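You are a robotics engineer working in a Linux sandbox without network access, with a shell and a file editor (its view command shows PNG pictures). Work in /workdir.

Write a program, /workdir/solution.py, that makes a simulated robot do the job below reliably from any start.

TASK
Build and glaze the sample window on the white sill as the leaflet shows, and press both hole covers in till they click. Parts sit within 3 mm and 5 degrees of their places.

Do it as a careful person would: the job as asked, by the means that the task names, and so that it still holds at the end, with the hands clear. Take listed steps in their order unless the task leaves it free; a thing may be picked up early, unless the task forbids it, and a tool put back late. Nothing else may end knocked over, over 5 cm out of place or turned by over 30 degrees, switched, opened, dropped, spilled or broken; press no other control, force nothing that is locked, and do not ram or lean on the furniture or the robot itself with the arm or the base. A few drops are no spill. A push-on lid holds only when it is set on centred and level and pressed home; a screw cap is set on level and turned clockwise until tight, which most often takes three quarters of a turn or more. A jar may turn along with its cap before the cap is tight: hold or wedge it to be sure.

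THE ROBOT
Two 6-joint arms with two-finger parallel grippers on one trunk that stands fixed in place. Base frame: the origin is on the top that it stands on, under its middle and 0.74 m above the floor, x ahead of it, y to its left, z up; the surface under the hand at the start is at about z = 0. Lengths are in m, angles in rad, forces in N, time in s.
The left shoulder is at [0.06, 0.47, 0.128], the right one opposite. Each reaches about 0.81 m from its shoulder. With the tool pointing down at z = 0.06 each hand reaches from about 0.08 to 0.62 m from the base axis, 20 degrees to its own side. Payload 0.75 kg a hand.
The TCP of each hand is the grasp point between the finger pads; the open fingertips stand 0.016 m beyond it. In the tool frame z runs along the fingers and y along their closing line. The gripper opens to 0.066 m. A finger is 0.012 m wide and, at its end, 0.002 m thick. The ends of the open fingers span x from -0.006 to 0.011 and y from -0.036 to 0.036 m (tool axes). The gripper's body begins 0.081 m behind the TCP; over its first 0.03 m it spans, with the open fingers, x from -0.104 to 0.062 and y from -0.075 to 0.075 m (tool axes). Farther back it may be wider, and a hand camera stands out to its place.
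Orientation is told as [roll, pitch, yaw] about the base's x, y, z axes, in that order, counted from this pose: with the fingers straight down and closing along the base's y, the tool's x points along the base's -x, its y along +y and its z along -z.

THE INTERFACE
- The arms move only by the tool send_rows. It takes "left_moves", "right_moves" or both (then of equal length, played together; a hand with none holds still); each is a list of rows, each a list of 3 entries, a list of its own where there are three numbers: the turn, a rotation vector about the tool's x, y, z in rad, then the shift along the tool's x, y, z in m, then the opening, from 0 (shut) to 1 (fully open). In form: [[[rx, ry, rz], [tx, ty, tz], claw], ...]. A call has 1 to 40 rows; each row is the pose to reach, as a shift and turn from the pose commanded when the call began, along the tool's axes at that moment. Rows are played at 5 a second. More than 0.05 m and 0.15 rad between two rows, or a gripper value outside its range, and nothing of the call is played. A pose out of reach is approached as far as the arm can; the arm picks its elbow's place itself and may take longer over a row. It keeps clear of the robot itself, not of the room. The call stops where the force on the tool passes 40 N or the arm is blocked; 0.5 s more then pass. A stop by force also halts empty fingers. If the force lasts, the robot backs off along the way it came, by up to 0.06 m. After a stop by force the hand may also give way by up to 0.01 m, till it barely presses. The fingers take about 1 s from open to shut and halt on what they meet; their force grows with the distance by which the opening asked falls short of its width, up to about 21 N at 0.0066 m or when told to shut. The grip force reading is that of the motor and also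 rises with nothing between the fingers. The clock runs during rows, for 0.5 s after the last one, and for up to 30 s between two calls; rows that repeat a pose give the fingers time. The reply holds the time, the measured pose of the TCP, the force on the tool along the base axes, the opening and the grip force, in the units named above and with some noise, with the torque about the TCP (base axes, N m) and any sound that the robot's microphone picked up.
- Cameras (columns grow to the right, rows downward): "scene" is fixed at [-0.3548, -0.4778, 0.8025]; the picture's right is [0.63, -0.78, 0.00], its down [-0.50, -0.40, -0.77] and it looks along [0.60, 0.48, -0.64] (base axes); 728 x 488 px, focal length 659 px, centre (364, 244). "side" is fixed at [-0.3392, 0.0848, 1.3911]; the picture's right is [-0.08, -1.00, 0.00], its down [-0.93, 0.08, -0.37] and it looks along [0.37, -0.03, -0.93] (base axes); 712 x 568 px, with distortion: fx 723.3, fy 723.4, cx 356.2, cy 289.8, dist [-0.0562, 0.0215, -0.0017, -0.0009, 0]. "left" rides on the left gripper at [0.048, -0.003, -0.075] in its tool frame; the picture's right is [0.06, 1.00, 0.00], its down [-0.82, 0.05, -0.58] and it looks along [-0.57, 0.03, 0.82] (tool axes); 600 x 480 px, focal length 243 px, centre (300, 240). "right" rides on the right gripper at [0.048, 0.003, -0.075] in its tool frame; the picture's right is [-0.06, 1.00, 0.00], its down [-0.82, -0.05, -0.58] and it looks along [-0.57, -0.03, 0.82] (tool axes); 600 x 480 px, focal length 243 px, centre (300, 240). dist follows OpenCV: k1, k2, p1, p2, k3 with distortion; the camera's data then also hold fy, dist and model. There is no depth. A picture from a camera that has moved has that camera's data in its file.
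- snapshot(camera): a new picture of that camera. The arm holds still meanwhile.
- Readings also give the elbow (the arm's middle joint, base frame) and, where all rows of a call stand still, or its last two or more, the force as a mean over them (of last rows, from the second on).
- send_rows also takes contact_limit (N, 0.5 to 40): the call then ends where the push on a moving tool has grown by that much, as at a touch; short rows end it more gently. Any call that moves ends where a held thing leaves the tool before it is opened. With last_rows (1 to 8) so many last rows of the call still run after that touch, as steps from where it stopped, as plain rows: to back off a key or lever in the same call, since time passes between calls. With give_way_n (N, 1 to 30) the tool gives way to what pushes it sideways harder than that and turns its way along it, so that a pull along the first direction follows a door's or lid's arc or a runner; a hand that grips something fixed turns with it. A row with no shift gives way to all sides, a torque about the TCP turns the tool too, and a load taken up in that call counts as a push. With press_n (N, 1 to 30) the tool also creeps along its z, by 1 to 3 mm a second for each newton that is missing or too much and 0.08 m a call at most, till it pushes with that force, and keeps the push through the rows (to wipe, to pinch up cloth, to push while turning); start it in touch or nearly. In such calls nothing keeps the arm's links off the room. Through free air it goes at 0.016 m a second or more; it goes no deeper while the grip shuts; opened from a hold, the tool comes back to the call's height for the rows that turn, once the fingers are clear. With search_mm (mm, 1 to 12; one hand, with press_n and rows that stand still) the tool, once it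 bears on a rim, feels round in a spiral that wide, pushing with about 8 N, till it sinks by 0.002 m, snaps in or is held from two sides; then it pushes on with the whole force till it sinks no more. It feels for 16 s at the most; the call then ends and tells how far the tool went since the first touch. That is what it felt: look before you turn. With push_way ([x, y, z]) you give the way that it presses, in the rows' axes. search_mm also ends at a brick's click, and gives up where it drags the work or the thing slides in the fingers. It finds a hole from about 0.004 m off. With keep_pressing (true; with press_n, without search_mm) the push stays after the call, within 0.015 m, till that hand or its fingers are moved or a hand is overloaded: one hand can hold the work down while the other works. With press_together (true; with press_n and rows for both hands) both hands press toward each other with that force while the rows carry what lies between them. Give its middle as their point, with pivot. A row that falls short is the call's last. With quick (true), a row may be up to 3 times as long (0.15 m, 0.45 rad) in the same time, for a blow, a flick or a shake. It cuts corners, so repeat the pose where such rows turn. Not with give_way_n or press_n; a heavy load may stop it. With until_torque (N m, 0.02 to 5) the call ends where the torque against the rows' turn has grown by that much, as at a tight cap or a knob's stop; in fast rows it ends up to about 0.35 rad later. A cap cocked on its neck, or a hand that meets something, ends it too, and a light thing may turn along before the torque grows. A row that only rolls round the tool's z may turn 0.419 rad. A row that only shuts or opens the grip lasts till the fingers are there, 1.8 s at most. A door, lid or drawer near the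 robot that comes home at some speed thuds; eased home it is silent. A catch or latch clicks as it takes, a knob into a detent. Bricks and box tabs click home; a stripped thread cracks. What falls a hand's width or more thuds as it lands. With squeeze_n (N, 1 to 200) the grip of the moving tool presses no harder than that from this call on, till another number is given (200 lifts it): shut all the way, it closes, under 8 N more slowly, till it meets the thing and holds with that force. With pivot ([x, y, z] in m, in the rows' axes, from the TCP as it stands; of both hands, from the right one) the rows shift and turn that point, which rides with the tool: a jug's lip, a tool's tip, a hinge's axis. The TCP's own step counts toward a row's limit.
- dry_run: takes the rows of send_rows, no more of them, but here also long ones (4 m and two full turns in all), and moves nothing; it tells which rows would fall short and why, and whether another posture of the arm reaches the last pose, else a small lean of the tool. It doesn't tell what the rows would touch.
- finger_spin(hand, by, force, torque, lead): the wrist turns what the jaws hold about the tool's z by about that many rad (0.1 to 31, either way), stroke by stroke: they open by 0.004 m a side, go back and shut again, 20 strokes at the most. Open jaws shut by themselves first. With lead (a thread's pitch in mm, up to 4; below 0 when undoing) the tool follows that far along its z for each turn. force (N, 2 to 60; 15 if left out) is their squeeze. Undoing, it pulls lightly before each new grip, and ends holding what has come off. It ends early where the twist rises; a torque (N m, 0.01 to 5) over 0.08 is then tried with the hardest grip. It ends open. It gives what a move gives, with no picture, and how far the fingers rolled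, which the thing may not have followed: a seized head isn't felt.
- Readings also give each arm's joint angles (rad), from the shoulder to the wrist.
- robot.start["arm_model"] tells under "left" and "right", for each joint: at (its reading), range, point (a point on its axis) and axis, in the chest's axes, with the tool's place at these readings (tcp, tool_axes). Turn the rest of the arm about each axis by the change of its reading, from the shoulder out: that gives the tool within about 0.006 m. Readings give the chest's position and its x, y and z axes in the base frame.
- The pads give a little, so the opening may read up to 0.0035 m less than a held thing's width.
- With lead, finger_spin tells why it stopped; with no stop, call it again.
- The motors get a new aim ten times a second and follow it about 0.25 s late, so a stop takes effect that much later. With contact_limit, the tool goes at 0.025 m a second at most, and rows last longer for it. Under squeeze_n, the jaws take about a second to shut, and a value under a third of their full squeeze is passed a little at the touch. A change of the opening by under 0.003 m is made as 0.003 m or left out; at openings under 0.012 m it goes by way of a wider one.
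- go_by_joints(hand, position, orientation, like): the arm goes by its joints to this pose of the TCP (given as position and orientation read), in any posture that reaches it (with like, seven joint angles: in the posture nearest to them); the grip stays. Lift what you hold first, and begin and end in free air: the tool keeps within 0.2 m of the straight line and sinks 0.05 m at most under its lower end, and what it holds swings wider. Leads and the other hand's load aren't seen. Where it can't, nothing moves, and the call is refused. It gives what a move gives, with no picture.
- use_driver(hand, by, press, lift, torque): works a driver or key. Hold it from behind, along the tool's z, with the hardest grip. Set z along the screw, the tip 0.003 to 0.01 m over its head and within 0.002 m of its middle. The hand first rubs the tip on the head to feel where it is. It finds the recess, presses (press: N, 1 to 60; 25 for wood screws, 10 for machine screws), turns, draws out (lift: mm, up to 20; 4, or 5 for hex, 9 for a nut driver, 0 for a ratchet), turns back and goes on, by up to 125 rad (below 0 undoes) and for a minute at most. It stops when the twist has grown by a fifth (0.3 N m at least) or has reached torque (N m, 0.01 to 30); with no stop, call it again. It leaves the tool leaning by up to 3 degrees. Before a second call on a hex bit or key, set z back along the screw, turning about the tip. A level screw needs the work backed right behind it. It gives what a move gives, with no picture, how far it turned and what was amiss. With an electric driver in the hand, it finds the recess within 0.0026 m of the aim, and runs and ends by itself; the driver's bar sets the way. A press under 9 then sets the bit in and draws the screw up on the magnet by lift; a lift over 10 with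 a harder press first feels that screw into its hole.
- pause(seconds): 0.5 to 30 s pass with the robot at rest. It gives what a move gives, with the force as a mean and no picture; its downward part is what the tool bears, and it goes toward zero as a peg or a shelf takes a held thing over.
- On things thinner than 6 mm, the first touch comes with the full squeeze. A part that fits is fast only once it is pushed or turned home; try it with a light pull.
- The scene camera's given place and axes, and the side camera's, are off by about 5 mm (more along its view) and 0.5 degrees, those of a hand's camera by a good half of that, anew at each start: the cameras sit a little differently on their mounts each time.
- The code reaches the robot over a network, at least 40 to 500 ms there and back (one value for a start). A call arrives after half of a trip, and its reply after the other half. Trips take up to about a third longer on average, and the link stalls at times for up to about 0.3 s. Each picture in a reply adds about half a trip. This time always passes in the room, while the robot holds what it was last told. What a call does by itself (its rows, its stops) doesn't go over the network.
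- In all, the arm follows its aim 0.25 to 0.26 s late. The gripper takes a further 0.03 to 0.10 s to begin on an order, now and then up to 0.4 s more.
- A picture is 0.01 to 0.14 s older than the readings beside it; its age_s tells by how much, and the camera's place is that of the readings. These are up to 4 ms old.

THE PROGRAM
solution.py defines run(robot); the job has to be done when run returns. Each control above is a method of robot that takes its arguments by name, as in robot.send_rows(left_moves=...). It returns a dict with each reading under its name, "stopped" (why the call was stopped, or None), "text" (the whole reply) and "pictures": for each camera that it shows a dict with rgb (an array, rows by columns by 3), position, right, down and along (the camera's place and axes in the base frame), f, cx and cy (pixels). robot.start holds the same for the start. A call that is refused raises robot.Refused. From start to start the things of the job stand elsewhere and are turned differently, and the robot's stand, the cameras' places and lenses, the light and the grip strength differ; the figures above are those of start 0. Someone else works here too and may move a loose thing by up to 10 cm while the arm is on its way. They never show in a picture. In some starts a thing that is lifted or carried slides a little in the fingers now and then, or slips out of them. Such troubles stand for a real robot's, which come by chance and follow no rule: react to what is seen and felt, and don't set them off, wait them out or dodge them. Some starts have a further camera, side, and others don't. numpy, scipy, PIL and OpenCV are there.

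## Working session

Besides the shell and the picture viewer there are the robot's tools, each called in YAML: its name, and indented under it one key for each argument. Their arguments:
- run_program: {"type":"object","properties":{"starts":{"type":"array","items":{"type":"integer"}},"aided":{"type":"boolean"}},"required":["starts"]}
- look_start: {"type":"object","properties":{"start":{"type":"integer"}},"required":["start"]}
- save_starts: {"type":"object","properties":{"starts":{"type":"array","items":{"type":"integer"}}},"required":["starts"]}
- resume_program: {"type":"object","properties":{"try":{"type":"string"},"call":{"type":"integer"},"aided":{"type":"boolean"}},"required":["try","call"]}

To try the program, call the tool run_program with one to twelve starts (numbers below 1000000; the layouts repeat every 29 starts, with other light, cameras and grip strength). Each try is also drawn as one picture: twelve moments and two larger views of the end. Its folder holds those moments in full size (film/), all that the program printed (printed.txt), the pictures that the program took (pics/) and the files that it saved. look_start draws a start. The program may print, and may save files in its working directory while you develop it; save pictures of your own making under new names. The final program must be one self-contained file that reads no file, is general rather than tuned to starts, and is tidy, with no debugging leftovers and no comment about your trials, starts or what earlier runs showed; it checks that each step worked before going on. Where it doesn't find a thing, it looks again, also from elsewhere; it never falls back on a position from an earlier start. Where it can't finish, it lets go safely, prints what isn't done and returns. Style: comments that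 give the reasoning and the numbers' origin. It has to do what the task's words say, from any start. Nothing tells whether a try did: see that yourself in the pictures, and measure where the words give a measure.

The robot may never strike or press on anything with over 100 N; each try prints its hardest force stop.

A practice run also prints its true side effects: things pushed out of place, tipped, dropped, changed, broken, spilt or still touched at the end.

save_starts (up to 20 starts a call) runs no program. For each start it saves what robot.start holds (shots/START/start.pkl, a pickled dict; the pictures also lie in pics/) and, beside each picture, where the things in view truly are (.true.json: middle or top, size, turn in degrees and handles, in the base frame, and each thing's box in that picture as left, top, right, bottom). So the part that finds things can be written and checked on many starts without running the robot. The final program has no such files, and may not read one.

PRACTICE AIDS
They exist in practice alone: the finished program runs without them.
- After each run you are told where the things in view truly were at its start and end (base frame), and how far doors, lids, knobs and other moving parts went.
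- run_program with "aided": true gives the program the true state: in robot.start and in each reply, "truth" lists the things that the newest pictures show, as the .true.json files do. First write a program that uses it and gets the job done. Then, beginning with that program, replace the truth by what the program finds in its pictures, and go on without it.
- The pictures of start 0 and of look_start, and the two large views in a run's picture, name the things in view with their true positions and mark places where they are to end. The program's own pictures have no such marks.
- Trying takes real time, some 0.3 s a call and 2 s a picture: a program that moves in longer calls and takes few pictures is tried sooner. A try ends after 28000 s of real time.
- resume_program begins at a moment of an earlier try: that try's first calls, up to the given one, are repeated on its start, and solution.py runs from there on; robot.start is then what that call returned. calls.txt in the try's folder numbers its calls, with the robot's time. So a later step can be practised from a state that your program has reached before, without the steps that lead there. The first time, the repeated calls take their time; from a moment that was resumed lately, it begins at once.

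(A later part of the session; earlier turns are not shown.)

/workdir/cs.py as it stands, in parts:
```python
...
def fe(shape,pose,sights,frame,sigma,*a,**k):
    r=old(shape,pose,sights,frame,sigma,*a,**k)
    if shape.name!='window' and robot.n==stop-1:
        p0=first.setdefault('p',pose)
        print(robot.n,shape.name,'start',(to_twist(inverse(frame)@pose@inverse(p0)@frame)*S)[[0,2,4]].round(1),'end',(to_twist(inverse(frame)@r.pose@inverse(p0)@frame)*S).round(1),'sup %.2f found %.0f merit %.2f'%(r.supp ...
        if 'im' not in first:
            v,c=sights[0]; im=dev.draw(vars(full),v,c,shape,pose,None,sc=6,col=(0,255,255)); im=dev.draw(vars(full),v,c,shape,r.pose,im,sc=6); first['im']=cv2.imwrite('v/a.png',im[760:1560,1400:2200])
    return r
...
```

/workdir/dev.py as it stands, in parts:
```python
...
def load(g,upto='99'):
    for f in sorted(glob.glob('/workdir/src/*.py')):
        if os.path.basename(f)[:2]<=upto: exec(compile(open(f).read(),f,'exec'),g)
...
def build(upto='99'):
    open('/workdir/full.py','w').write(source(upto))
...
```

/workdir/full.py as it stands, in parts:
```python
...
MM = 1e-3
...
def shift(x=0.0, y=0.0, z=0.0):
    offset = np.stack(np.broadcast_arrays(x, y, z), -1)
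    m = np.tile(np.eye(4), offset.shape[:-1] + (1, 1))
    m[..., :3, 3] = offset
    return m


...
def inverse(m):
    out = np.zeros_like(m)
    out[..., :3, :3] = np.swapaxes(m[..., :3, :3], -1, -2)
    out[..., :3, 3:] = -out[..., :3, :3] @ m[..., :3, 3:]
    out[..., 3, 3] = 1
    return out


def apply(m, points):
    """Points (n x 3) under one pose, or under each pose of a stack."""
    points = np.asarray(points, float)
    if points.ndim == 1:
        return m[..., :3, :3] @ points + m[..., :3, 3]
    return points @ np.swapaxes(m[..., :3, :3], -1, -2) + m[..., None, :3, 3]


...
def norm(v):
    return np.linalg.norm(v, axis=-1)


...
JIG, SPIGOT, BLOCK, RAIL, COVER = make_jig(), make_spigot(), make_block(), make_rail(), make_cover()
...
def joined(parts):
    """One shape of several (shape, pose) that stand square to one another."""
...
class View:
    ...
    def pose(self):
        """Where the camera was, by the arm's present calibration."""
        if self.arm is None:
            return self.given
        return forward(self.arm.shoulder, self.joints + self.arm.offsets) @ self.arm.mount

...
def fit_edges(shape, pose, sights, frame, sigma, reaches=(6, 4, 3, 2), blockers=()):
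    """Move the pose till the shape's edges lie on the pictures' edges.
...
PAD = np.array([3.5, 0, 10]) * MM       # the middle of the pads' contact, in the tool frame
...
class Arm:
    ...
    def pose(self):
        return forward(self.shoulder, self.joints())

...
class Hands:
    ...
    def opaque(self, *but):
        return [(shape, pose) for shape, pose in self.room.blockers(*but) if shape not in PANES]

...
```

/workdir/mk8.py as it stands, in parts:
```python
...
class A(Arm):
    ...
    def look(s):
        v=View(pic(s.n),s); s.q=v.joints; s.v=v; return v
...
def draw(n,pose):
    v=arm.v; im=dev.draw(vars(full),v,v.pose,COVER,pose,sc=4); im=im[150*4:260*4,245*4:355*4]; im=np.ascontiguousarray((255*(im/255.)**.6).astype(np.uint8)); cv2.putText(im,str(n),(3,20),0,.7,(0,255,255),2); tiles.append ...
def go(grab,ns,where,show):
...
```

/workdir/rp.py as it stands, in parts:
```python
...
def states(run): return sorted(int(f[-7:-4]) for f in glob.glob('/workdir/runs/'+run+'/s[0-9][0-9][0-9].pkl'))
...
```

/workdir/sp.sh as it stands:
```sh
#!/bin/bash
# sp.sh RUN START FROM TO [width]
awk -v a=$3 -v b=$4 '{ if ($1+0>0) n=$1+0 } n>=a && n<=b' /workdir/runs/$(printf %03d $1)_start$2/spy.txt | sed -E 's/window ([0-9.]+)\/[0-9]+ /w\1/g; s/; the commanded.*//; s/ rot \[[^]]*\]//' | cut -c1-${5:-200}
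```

```bash
cd /workdir && cat rp.py && cat > mk9.py <<'EOF'
import re
src=open('mk8.py').read()
src=src[:src.index('go(533')]
exec(src)
def see_window(self,view,near):
    room=self.room
    built = joined([(JIG, np.eye(4))] + [(p.shape, p.pose) for p in self.places if p.thing])
    blockers = [(a.holding.shape, a.pose() @ a.holding.in_hand) for a in room.arms if a.holding]
    blockers += self.opaque(*[thing for thing in room.things if thing.fixed])
    out=[]
    for st,re in [((0,0),(8,6,4,3,2)),((0,0),(4,3,2)),((2.5,0),(4,3,2)),((-2.5,0),(4,3,2)),((0,2.5),(4,3,2)),((0,-2.5),(4,3,2))]:
        fit = fit_edges(built, self.jig.pose@shift(st[0]*MM,st[1]*MM), [(view, view.pose)], shift(*near),[3 * MM, 3 * MM, 2 * MM, 0.01, 0.01, 0.01], re, blockers)
        c=self.jig.pose @ inverse(fit.pose)
        out.append((fit.merit,c)); print('    ',st,re[0],'merit %.2f'%fit.merit,(apply(c,near)-near)*1e3,end=';')
    print()
    return max(out,key=lambda t:t[0])[1]
Hands.see_window=see_window
go(533,[538,540,543,545,547,551,553,555,558,560,562,565],(.217,-.473,0),())
arm.n=611; v=arm.look(); p=apply(arm.pose(),PAD)
go(611,[617,619,622,624],(p[0],p[1],0),())
EOF
python mk9.py 2>&1 | tail -40
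```

```text
# replay a run from a saved state, and keep the routing problems that found no way
import sys,os,glob,pickle,dev,numpy as np
dev.build()
import full
from full import *
def go(run,n,stop=None):
    d='/workdir/runs/'+run
    robot=dev.Replay(d,n=n,stop=stop); job=dev.restore(d+'/s%03d.pkl'%n,robot,full) if n else Job(robot)
    return robot,job
def states(run): return sorted(int(f[-7:-4]) for f in glob.glob('/workdir/runs/'+run+'/s[0-9][0-9][0-9].pkl'))
if __name__=='__main__':
    os.makedirs('/tmp/rt',exist_ok=True)
    old=Room.travel
    def travel(s,arm,goal):
        if s.route(arm,goal) is None:
            dev.save((s,arm,goal),'/tmp/rt/%s_%d.pkl'%(run,robot.n),full); print('saved',run,robot.n); raise dev.End('')
        return old(s,arm,goal)
    Room.travel=travel
    for a in sys.argv[1:]:
        run,at=a.split(':'); n=max(s for s in states(run) if s<=int(at))
        robot,job=go(run,n)
        try: job.run()
        except dev.End as e: print(e)
grasp tilt 7.3 pad in cover [ 0.   0.1 13.4]
     (0, 0) 8 merit 0.63 [-1.2  1.1  0.4];     (0, 0) 4 merit 0.63 [-1.2  1.1  0.3];     (2.5, 0) 4 merit 0.63 [-1.2  1.1  0.4];     (-2.5, 0) 4 merit 0.52 [2.5 0.9 0.1];     (0, 2.5) 4 merit 0.62 [-1.2  0.6 -0.1];     (0, -2.5) 4 merit 0.62 [-1.2  1.2  0.4];
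538 tool tilt 7.6 clear 0.66 slid [-0.7  0.  -0.1] at [-4.2 -2.9 37.2] cover tilt 1.1 corr [-1.2  1.1  0.4]
     (0, 0) 8 merit 0.59 [1.6 0.8 0.3];     (0, 0) 4 merit 0.66 [-1.2  0.8  0.4];     (2.5, 0) 4 merit 0.66 [-1.2  0.9  0.3];     (-2.5, 0) 4 merit 0.56 [2.3 0.8 0.1];     (0, 2.5) 4 merit 0.65 [-1.2  0.8  0.2];     (0, -2.5) 4 merit 0.65 [-1.2  0.9  0.5];
540 tool tilt 7.7 clear 0.71 slid [-0.9  0.4 -0.2] at [ 1.2  0.3 18.4] cover tilt 0.3 corr [-1.2  0.8  0.3]
     (0, 0) 8 merit 0.65 [-1.2  0.9 -0.3];     (0, 0) 4 merit 0.65 [-1.2  0.9 -0.3];     (2.5, 0) 4 merit 0.65 [-1.2  0.9 -0.2];     (-2.5, 0) 4 merit 0.51 [ 3.2  0.3 -0.6];     (0, 2.5) 4 merit 0.65 [-1.2  0.9 -0.3];     (0, -2.5) 4 merit 0.65 [-1.2  0.9 -0.2];
543 tool tilt 6.2 clear 0.83 slid [-1.2  0.7 -0.3] at [-1.7  0.1  4.1] cover tilt 1.6 corr [-1.2  0.9 -0.2]
     (0, 0) 8 merit 0.64 [-1.1  1.   0.2];     (0, 0) 4 merit 0.64 [-1.1  1.   0.2];     (2.5, 0) 4 merit 0.64 [-1.1  1.   0.2];     (-2.5, 0) 4 merit 0.52 [2.7 0.7 0. ];     (0, 2.5) 4 merit 0.64 [-1.1  0.9  0.1];     (0, -2.5) 4 merit 0.63 [-1.1  1.   0.4];
545 tool tilt 5.9 clear 0.84 slid [-1.3  0.9 -0.3] at [-1.   1.4 29.1] cover tilt 2.1 corr [-1.1  1.   0.2]
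     (0, 0) 8 merit 0.60 [1.5 0.9 0. ];     (0, 0) 4 merit 0.65 [-1.3  1.   0.1];     (2.5, 0) 4 merit 0.65 [-1.3  1.   0.1];     (-2.5, 0) 4 merit 0.56 [ 2.4  0.9 -0.1];     (0, 2.5) 4 merit 0.64 [-1.3  0.9 -0.1];     (0, -2.5) 4 merit 0.65 [-1.3  1.   0.1];
547 tool tilt 8.1 clear 0.84 slid [-1.4  1.1 -0.4] at [ 0.7 -1.  17.9] cover tilt 0.2 corr [-1.3  1.   0.1]
     (0, 0) 8 merit 0.65 [-1.1  1.1  0.1];     (0, 0) 4 merit 0.65 [-1.1  1.1  0.1];     (2.5, 0) 4 merit 0.65 [-1.1  1.1  0.1];     (-2.5, 0) 4 merit 0.50 [ 3.5  0.6 -0.3];     (0, 2.5) 4 merit 0.65 [-1.   1.  -0.1];     (0, -2.5) 4 merit 0.65 [-1.1  1.1  0.1];
551 tool tilt 6.3 clear 0.89 slid [-1.3  0.9 -0.4] at [-2.4 -0.2  3.9] cover tilt 1.7 corr [-1.   1.  -0.1]
     (0, 0) 8 merit 0.63 [-1.3  1.3  0.1];     (0, 0) 4 merit 0.63 [-1.2  1.3 -0. ];     (2.5, 0) 4 merit 0.63 [-1.2  1.3  0.1];     (-2.5, 0) 4 merit 0.53 [2.9 1.1 0.3];     (0, 2.5) 4 merit 0.62 [-1.3  0.2 -0.4];     (0, -2.5) 4 merit 0.63 [-1.3  1.3  0.3];
553 tool tilt 6.1 clear 0.92 slid [-1.5  1.2 -0.5] at [-3.2 -0.2 27.2] cover tilt 2.0 corr [-1.2  1.3  0.1]
     (0, 0) 8 merit 0.59 [1.1 0.8 0.3];     (0, 0) 4 merit 0.59 [1.1 0.8 0.3];     (2.5, 0) 4 merit 0.63 [-1.5  0.8  0.6];     (-2.5, 0) 4 merit 0.58 [2.5 0.8 0.2];     (0, 2.5) 4 merit 0.59 [1.1 0.7 0.2];     (0, -2.5) 4 merit 0.59 [1.1 0.8 0.4];
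555 tool tilt 8.0 clear 0.86 slid [-1.4  1.2 -0.5] at [ 2.  -0.4 20. ] cover tilt 0.2 corr [-1.5  0.8  0.6]
     (0, 0) 8 merit 0.65 [-1.2  0.8  0.3];     (0, 0) 4 merit 0.64 [-1.2  0.8  0.3];     (2.5, 0) 4 merit 0.64 [-1.2  0.8  0.3];     (-2.5, 0) 4 merit 0.51 [ 2.9  0.  -0.4];     (0, 2.5) 4 merit 0.64 [-1.2  0.7  0.2];     (0, -2.5) 4 merit 0.65 [-1.2  0.8  0.3];
558 tool tilt 6.8 clear 0.88 slid [-1.4  1.  -0.5] at [-0.8  1.5  3.8] cover tilt 1.4 corr [-1.1  0.8  0.3]
     (0, 0) 8 merit 0.62 [-1.3  1.   0.2];     (0, 0) 4 merit 0.62 [-1.3  1.   0.2];     (2.5, 0) 4 merit 0.63 [-1.3  1.   0.1];     (-2.5, 0) 4 merit 0.53 [2.3 0.8 0.3];     (0, 2.5) 4 merit 0.62 [-1.2  0.7 -0.3];     (0, -2.5) 4 merit 0.62 [-1.3  1.   0.2];
560 tool tilt 6.7 clear 0.85 slid [-1.3  1.  -0.6] at [-0.5  2.3 25.7] cover tilt 1.6 corr [-1.2  1.   0.1]
     (0, 0) 8 merit 0.63 [-1.2  1.1  0.4];     (0, 0) 4 merit 0.63 [-1.2  1.1  0.4];     (2.5, 0) 4 merit 0.64 [-1.2  1.1  0.3];     (-2.5, 0) 4 merit 0.54 [2.4 0.9 0. ];     (0, 2.5) 4 merit 0.62 [-1.1  0.5 -0.3];     (0, -2.5) 4 merit 0.63 [-1.2  1.1  0.5];
562 tool tilt 8.5 clear 0.90 slid [-1.5  1.2 -0.6] at [-0.9 -2.5 18. ] cover tilt 0.3 corr [-1.1  1.1  0.3]
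     (0, 0) 8 merit 0.61 [-1.2  0.8  0.1];     (0, 0) 4 merit 0.61 [-1.2  0.8  0.2];     (2.5, 0) 4 merit 0.60 [-1.4  0.8  0.2];     (-2.5, 0) 4 merit 0.48 [ 3.6 -0.6 -0.4];     (0, 2.5) 4 merit 0.61 [-1.2  0.7  0.1];     (0, -2.5) 4 merit 0.61 [-1.2  0.8  0.2];
565 tool tilt 6.5 clear 0.91 slid [-1.3  1.  -0.6] at [-5.5  2.2  3.9] cover tilt 1.8 corr [-1.2  0.7  0.1]
grasp tilt 0.3 pad in cover [ 0.3  0.4 13.8]
     (0, 0) 8 merit 0.62 [-1.2  0.9 -0.2];     (0, 0) 4 merit 0.61 [-1.2  0.9 -0.3];     (2.5, 0) 4 merit 0.62 [-1.3  1.  -0.2];     (-2.5, 0) 4 merit 0.41 [3.7 1.  0.5];     (0, 2.5) 4 merit 0.61 [-1.1  0.8 -0.4];     (0, -2.5) 4 merit 0.62 [-1.2  1.  -0.2];
617 tool tilt 0.2 clear 0.87 slid [ 0.   0.6 -0. ] at [-1.3  0.9 37.6] cover tilt 0.5 corr [-1.2  0.9 -0.2]
     (0, 0) 8 merit 0.67 [-1.4  0.9  0.2];     (0, 0) 4 merit 0.67 [-1.4  0.9  0.2];     (2.5, 0) 4 merit 0.66 [-1.4  0.9  0.2];     (-2.5, 0) 4 merit 0.45 [ 2.3 -0.8 -0.1];     (0, 2.5) 4 merit 0.66 [-1.3  0.8  0.2];     (0, -2.5) 4 merit 0.67 [-1.4  0.9  0.2];
619 tool tilt 0.4 clear 0.85 slid [ 0.1  0.6 -0.1] at [-0.6 -0.9 18.5] cover tilt 0.3 corr [-1.3  0.8  0.2]
     (0, 0) 8 merit 0.63 [-0.7  0.9  0.7];     (0, 0) 4 merit 0.64 [-0.7  0.9  0.8];     (2.5, 0) 4 merit 0.60 [-0.6  1.   0.3];     (-2.5, 0) 4 merit 0.53 [ 1.9 -0.7 -0.1];     (0, 2.5) 4 merit 0.63 [-0.7  0.6  0.7];     (0, -2.5) 4 merit 0.65 [-1.   1.   1.7];
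622 tool tilt 0.8 clear 0.91 slid [ 0.1  0.5 -0.1] at [0.1 0.  2.5] cover tilt 0.2 corr [-0.9  1.   1.7]
     (0, 0) 8 merit 0.63 [-0.9  0.9  0.9];     (0, 0) 4 merit 0.63 [-0.8  0.9  0.8];     (2.5, 0) 4 merit 0.62 [-0.8  0.9  0.7];     (-2.5, 0) 4 merit 0.53 [ 2.2 -1.  -0.3];     (0, 2.5) 4 merit 0.62 [-0.9  0.4  0.9];     (0, -2.5) 4 merit 0.64 [-1.1  1.   1.7];
624 tool tilt 0.8 clear 0.94 slid [ 0.1  0.5 -0.2] at [-0.1  0.   0.4] cover tilt 0.1 corr [-1.   1.   1.7]
```

```bash
cd /workdir && nproc && ls -d runs/*/log.pkl | tail -12 && cat > sw1.py <<'EOF'
import sys,time,pickle,dev,numpy as np
import rp
from full import *
import full
np.set_printoptions(precision=1,suppress=True,linewidth=220)
run=sys.argv[1]
rec=[]
def see_window(self,view,near):
    room=self.room
    built = joined([(JIG, np.eye(4))] + [(p.shape, p.pose) for p in self.places if p.thing])
    blockers = [(a.holding.shape, a.pose() @ a.holding.in_hand) for a in room.arms if a.holding]
    blockers += self.opaque(*[thing for thing in room.things if thing.fixed])
    out=[]; t=time.process_time()
    for st,re in [((0,0),(8,6,4,3,2)),((0,0),(4,3,2)),((2.5,0),(4,3,2)),((-2.5,0),(4,3,2)),((0,2.5),(4,3,2)),((0,-2.5),(4,3,2))]:
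        fit = fit_edges(built, self.jig.pose@shift(st[0]*MM,st[1]*MM), [(view, view.pose)], shift(*near),[3 * MM, 3 * MM, 2 * MM, 0.01, 0.01, 0.01], re, blockers)
        c=self.jig.pose @ inverse(fit.pose)
        out.append((fit.merit,c))
    rec.append((robot.n,view.arm.name if hasattr(view.arm,'name') else room.arms.index(view.arm),np.array(near),[(m,(apply(c,near)-near)*1e3) for m,c in out],time.process_time()-t))
    return out[0][1] if out[0][0]>0.4 else np.eye(4)
Hands.see_window=see_window
robot,job=rp.go(run,0)
try: job.run()
except dev.End as e: print(e)
pickle.dump(rec,open('/tmp/sw_%s.pkl'%run,'wb')); print(run,len(rec),robot.n,np.mean([r[4] for r in rec]))
EOF
(for r in 056_start160 056_start2098 056_start2103 054_start146 054_start2082 054_start2087; do OMP_NUM_THREADS=1 timeout 550 python sw1.py $r > /tmp/sw_$r.txt 2>&1 & sleep 2; done; wait); tail -n 3 /tmp/sw_05*.txt
```

```text
2
runs/050_start148/log.pkl
runs/050_start149/log.pkl
runs/050_start150/log.pkl
runs/051_start145/log.pkl
runs/053_start2082/log.pkl
runs/053_start2087/log.pkl
runs/054_start146/log.pkl
runs/054_start2082/log.pkl
runs/054_start2087/log.pkl
runs/056_start160/log.pkl
runs/056_start2098/log.pkl
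runs/056_start2103/log.pkl
==> /tmp/sw_054_start146.txt <==
setting block 1: the setting block is not where it was
The window is built and both covers have clicked.
054_start146 103 522 0.29923204563106814

==> /tmp/sw_054_start2082.txt <==
setting block 2: the setting block is not where it was
diverged at 288: dry_run ['right_moves'] for send_rows ['right_moves']
054_start2082 39 288 0.25039262171794846

==> /tmp/sw_054_start2087.txt <==
diverged at 243: dry_run ['right_moves'] for send_rows ['left_moves']
054_start2087 38 243 0.23399775978947399

==> /tmp/sw_056_start160.txt <==
setting block 1: the setting block is not where it was
The window is built and both covers have clicked.
056_start160 99 543 0.32172278210101

==> /tmp/sw_056_start2098.txt <==
The window is built and both covers have clicked.
056_start2098 103 515 0.34211950626213594

==> /tmp/sw_056_start2103.txt <==
setting block 3: the setting block is not where it was
The window is built and both covers have clicked.
056_start2103 104 552 0.31837089244230754
```

```bash
cd /workdir && cat > sw2.py <<'EOF'
import pickle,glob,numpy as np
np.set_printoptions(precision=1,suppress=True,linewidth=220)
for f in sorted(glob.glob('/tmp/sw_*.pkl')):
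    R=pickle.load(open(f,'rb')); print(f,len(R))
    for i,(n,arm,near,out,t) in enumerate(R):
        k=max(range(len(out)),key=lambda k:out[k][0]); d=np.linalg.norm(out[k][1]-out[0][1])
        if d>1.0:
            nb=[r[3][0][1] for r in R if r[1]==arm and np.linalg.norm(r[2]-near)<0.02 and r[0]!=n]
            print('  ',n,arm,'first %.2f'%out[0][0],out[0][1],'best',k,'%.2f'%out[k][0],out[k][1],'gain %.3f'%(out[k][0]-out[0][0]),'neighbours',np.median(nb,0) if nb else None,len(nb))
EOF
python sw2.py
```

```text
/tmp/sw_054_start146.pkl 103
/tmp/sw_054_start2082.pkl 39
/tmp/sw_054_start2087.pkl 38
/tmp/sw_056_start160.pkl 99
/tmp/sw_056_start2098.pkl 103
   402 0 first 0.49 [0.9 0.6 0.3] best 1 0.49 [1.9 0.1 0.3] gain 0.003 neighbours [ 0.4  0.3 -0.2] 6
   405 0 first 0.46 [0.2 0.5 0.3] best 1 0.48 [2.1 0.2 0.5] gain 0.020 neighbours [ 0.7  0.3 -0.2] 6
   506 1 first 0.68 [-1.   1.5  0.7] best 3 0.85 [3.  1.4 0.2] gain 0.175 neighbours [-0.7  1.1  0.7] 5
   509 1 first 0.66 [-1.   1.7  0.9] best 3 0.83 [3.2 1.7 0.6] gain 0.178 neighbours [-0.7  1.1  0.7] 5
/tmp/sw_056_start2103.pkl 104
```

```bash
cd /workdir && python - <<'EOF'
import pickle,numpy as np
np.set_printoptions(precision=1,suppress=True,linewidth=250)
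R=pickle.load(open('/tmp/sw_056_start2098.pkl','rb'))
for n,arm,near,out,t in R[-16:]:
    print(n,arm,near*1e3,' '.join('%.2f %s'%(m,c) for m,c in out))
EOF
./sp.sh 056 2098 485 515 2>&1 | cut -c1-220 | tail -40
```

```text
434 1 [342.  -33.6 144.2] 0.00 [0. 0. 0.] 0.00 [0. 0. 0.] 0.00 [-2.5  0.   0. ] 0.00 [ 2.5 -0.   0. ] 0.00 [-0.  -2.5  0. ] 0.00 [0.  2.5 0. ]
434 0 [342.  -33.6 144.2] 0.82 [ 0.7  0.2 -0.2] 0.82 [ 0.7  0.2 -0.2] 0.57 [ 0.6  0.4 -1.6] 0.81 [ 0.7  0.2 -0.2] 0.82 [ 0.7  0.2 -0.2] 0.82 [ 0.7  0.3 -0.2]
439 1 [342.  -33.6 144.2] 0.75 [ 0.1 -0.3  2.2] 0.75 [ 0.1 -0.3  2.3] 0.75 [-0.3 -0.2  2.2] 0.75 [ 0.6 -0.3  2.1] 0.75 [ 0.1 -1.3  2.3] 0.75 [0.  1.1 2.5]
439 0 [342.  -33.6 144.2] 0.81 [ 0.6  0.3 -0.2] 0.81 [ 0.6  0.3 -0.2] 0.56 [ 0.6  0.5 -1.8] 0.81 [ 0.7  0.3 -0.1] 0.81 [ 0.6  0.3 -0.2] 0.81 [ 0.6  0.3 -0.1]
451 0 [343.2 144.6 166.2] 0.76 [-0.   0.6 -0.1] 0.77 [ 0.   0.6 -0. ] 0.51 [ 0.2  0.5 -0.3] 0.78 [0.1 0.5 0.1] 0.77 [0.  0.6 0. ] 0.76 [-0.   0.6 -0.1]
453 0 [343.2 144.6 166.2] 0.76 [-0.2  0.4 -0.3] 0.77 [-0.1  0.4 -0.3] 0.46 [-1.   0.6 -2.9] 0.75 [-0.   0.3 -0.1] 0.77 [-0.1  0.4 -0.3] 0.76 [-0.2  0.4 -0.3]
456 0 [343.2 144.6 166.2] 0.71 [-0.4  0.4 -0.6] 0.71 [-0.4  0.4 -0.7] 0.43 [-2.7  0.6 -0.8] 0.54 [ 2.  -0.1  0. ] 0.71 [-0.4  0.4 -0.6] 0.71 [-0.4  0.4 -0.6]
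458 0 [343.2 144.6 166.2] 0.72 [-0.4  0.3 -0.4] 0.72 [-0.3  0.3 -0.4] 0.51 [-3.6  0.5 -0.2] 0.43 [ 1.4 -0.1 -0.5] 0.72 [-0.3  0.3 -0.4] 0.72 [-0.3  0.3 -0.3]
462 0 [343.2 144.6 166.2] 0.78 [-0.5  0.4 -0.3] 0.78 [-0.5  0.4 -0.2] 0.78 [-0.6  0.4 -0.4] 0.45 [ 3.7 -0.   1.8] 0.78 [-0.4  0.3 -0.1] 0.78 [-0.5  0.5 -0.3]
465 0 [343.2 144.6 176.2] 0.78 [-0.5  0.4 -0.3] 0.78 [-0.5  0.4 -0.2] 0.78 [-0.5  0.4 -0.4] 0.45 [4.2 0.1 1.6] 0.78 [-0.4  0.4 -0.1] 0.78 [-0.5  0.5 -0.3]
495 1 [ 340.9 -211.8  166.2] 0.59 [-0.7  0.9  0.1] 0.59 [-0.7  0.8  0. ] 0.49 [-3.5  1.   0.3] 0.56 [2.4 0.9 0.1] 0.59 [-0.6  0.5 -0.3] 0.59 [-0.7  0.9  0.1]
497 1 [ 340.9 -211.8  166.2] 0.62 [-0.9  1.   0.3] 0.62 [-0.9  1.   0.3] 0.62 [-0.9  1.   0.3] 0.56 [ 2.3  1.  -0.1] 0.62 [-0.9  1.   0.2] 0.62 [-0.9  1.1  0.3]
500 1 [ 340.9 -211.8  166.2] 0.60 [-0.6  1.1  0.7] 0.60 [-0.6  1.1  0.8] 0.48 [-1.2  1.2  0.8] 0.54 [2.9 0.9 0.3] 0.60 [-0.6  1.   0.7] 0.60 [-0.6  1.1  0.8]
502 1 [ 340.9 -211.8  166.2] 0.59 [-0.5  1.1  0.7] 0.59 [-0.5  1.1  0.7] 0.44 [-4.1  1.3  0.7] 0.54 [3.1 1.  0.3] 0.59 [-0.5  1.1  0.6] 0.59 [-0.5  1.1  0.7]
506 1 [ 340.9 -211.8  166.2] 0.68 [-1.   1.5  0.7] 0.68 [-0.9  1.4  0.7] 0.58 [-2.5  1.7  1.7] 0.85 [3.  1.4 0.2] 0.67 [-1.  -0.   0.4] 0.68 [-0.9  1.5  0.7]
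509 1 [ 340.9 -211.8  176.2] 0.66 [-1.   1.7  0.9] 0.65 [-1.  -0.   0.1] 0.61 [-2.5  1.8  1.3] 0.83 [3.2 1.7 0.6] 0.63 [-1.  -0.7 -0.2] 0.66 [-1.   1.7  0.9]
awk: fatal: cannot open file `/workdir/runs/046_start2098/spy.txt' for reading: No such file or directory
```

```bash
cd /workdir && cat sp.sh; cat > sw3.py <<'EOF'
import sys,time,pickle,dev,numpy as np,cv2
import rp
from full import *
import full
np.set_printoptions(precision=1,suppress=True,linewidth=220)
run='056_start2098'; tiles=[]
old=Hands.see_window
def see_window(self,view,near):
    room=self.room
    if robot.n in (497,506):
        built = joined([(JIG, np.eye(4))] + [(p.shape, p.pose) for p in self.places if p.thing])
        blockers = [(a.holding.shape, a.pose() @ a.holding.in_hand) for a in room.arms if a.holding]
        blockers += self.opaque(*[thing for thing in room.things if thing.fixed])
        row=[]
        for st,re in [((0,0),(8,6,4,3,2)),((-2.5,0),(4,3,2))]:
            fit = fit_edges(built, self.jig.pose@shift(st[0]*MM,st[1]*MM), [(view, view.pose)], shift(*near),[3 * MM, 3 * MM, 2 * MM, 0.01, 0.01, 0.01], re, blockers)
            im=dev.draw(vars(full),view,view.pose,built,fit.pose,sc=2,blockers=blockers)
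            row.append(im[100:800,200:1000])
        tiles.append(np.hstack(row))
        print(robot.n,[ (t['name'],t.get('middle') or t.get('top')) for t in robot.truth if 'rail' in t['name'] or 'cover' in t['name'] or 'sill' in t['name']])
    return old(self,view,near)
Hands.see_window=see_window
robot,job=rp.go(run,max(s for s in rp.states(run) if s<=490))
try: job.run()
except dev.End as e: print(e)
cv2.imwrite('v/a.png',np.vstack(tiles))
EOF
python sw3.py
```

```text
#!/bin/bash
# sp.sh RUN START FROM TO [width]
awk -v a=$3 -v b=$4 '{ if ($1+0>0) n=$1+0 } n>=a && n<=b' /workdir/runs/$(printf %03d $1)_start$2/spy.txt | sed -E 's/window ([0-9.]+)\/[0-9]+ /w\1/g; s/; the commanded.*//; s/ rot \[[^]]*\]//' | cut -c1-${5:-200}
Stopped: KeyError('left')
diverged at 471: send_rows ['left_moves'] for dry_run ['right_moves']Traceback (most recent call last):
  File "/workdir/sw3.py", line 26, in <module>
    cv2.imwrite('v/a.png',np.vstack(tiles))
                          ~~~~~~~~~^^^^^^^
    return _nx.concatenate(arrs, 0, dtype=dtype, casting=casting)
           ~~~~~~~~~~~~~~~^^^^^^^^^^^^^^^^^^^^^^^^^^^^^^^^^^^^^^^
ValueError: need at least one array to concatenate
```

```bash
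cd /workdir && sed -i 's/robot,job=rp.go(run,max(s for s in rp.states(run) if s<=490))/print(rp.states(run)); robot,job=rp.go(run,0)/' sw3.py && timeout 500 python sw3.py
```

```text
[56, 80, 103, 125, 149, 171, 197, 219, 245, 279, 312, 336, 373, 410, 439, 470]
497 [('white head rail', None), ('black hole cover', None), ('black hole cover', None)]
506 [('white head rail', None), ('black hole cover', None), ('black hole cover', None)]
The window is built and both covers have clicked.
```

View /workdir/v/a.png

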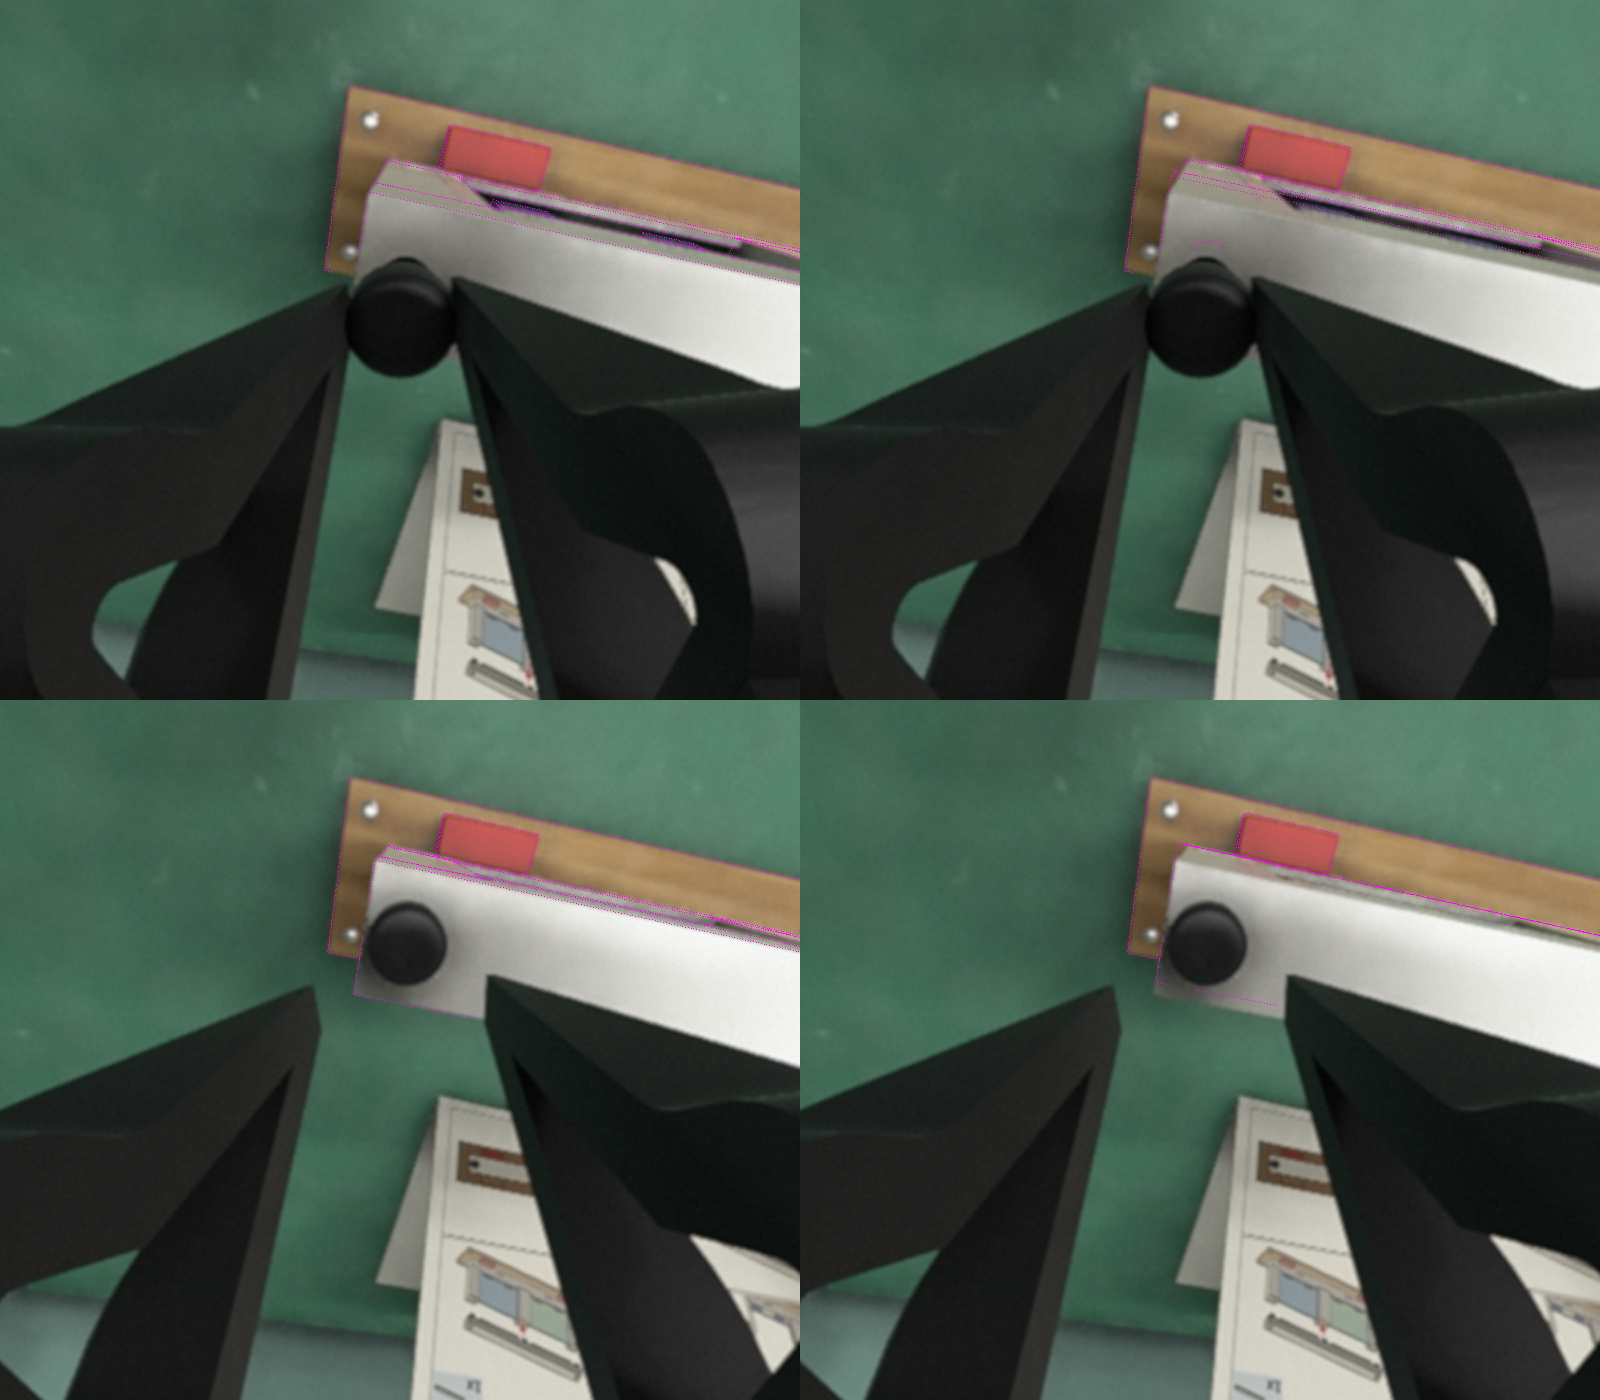

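```bash
cd /workdir && python -c "import dev; dev.build()" && cp full.py solution.py && cp solution.py old/solution_057.py && rm -rf old/src_057 && cp -r src old/src_057 && python -m py_compile solution.py && awk 'length>120' solution.py | wc -l && grep -n "truth\|open(\|import " solution.py
```

```text
0
14:import functools
15:import itertools
16:import re
17:import types
19:import cv2
20:import numpy as np
21:from scipy.spatial import cKDTree
22:from scipy.spatial.transform import Rotation
```

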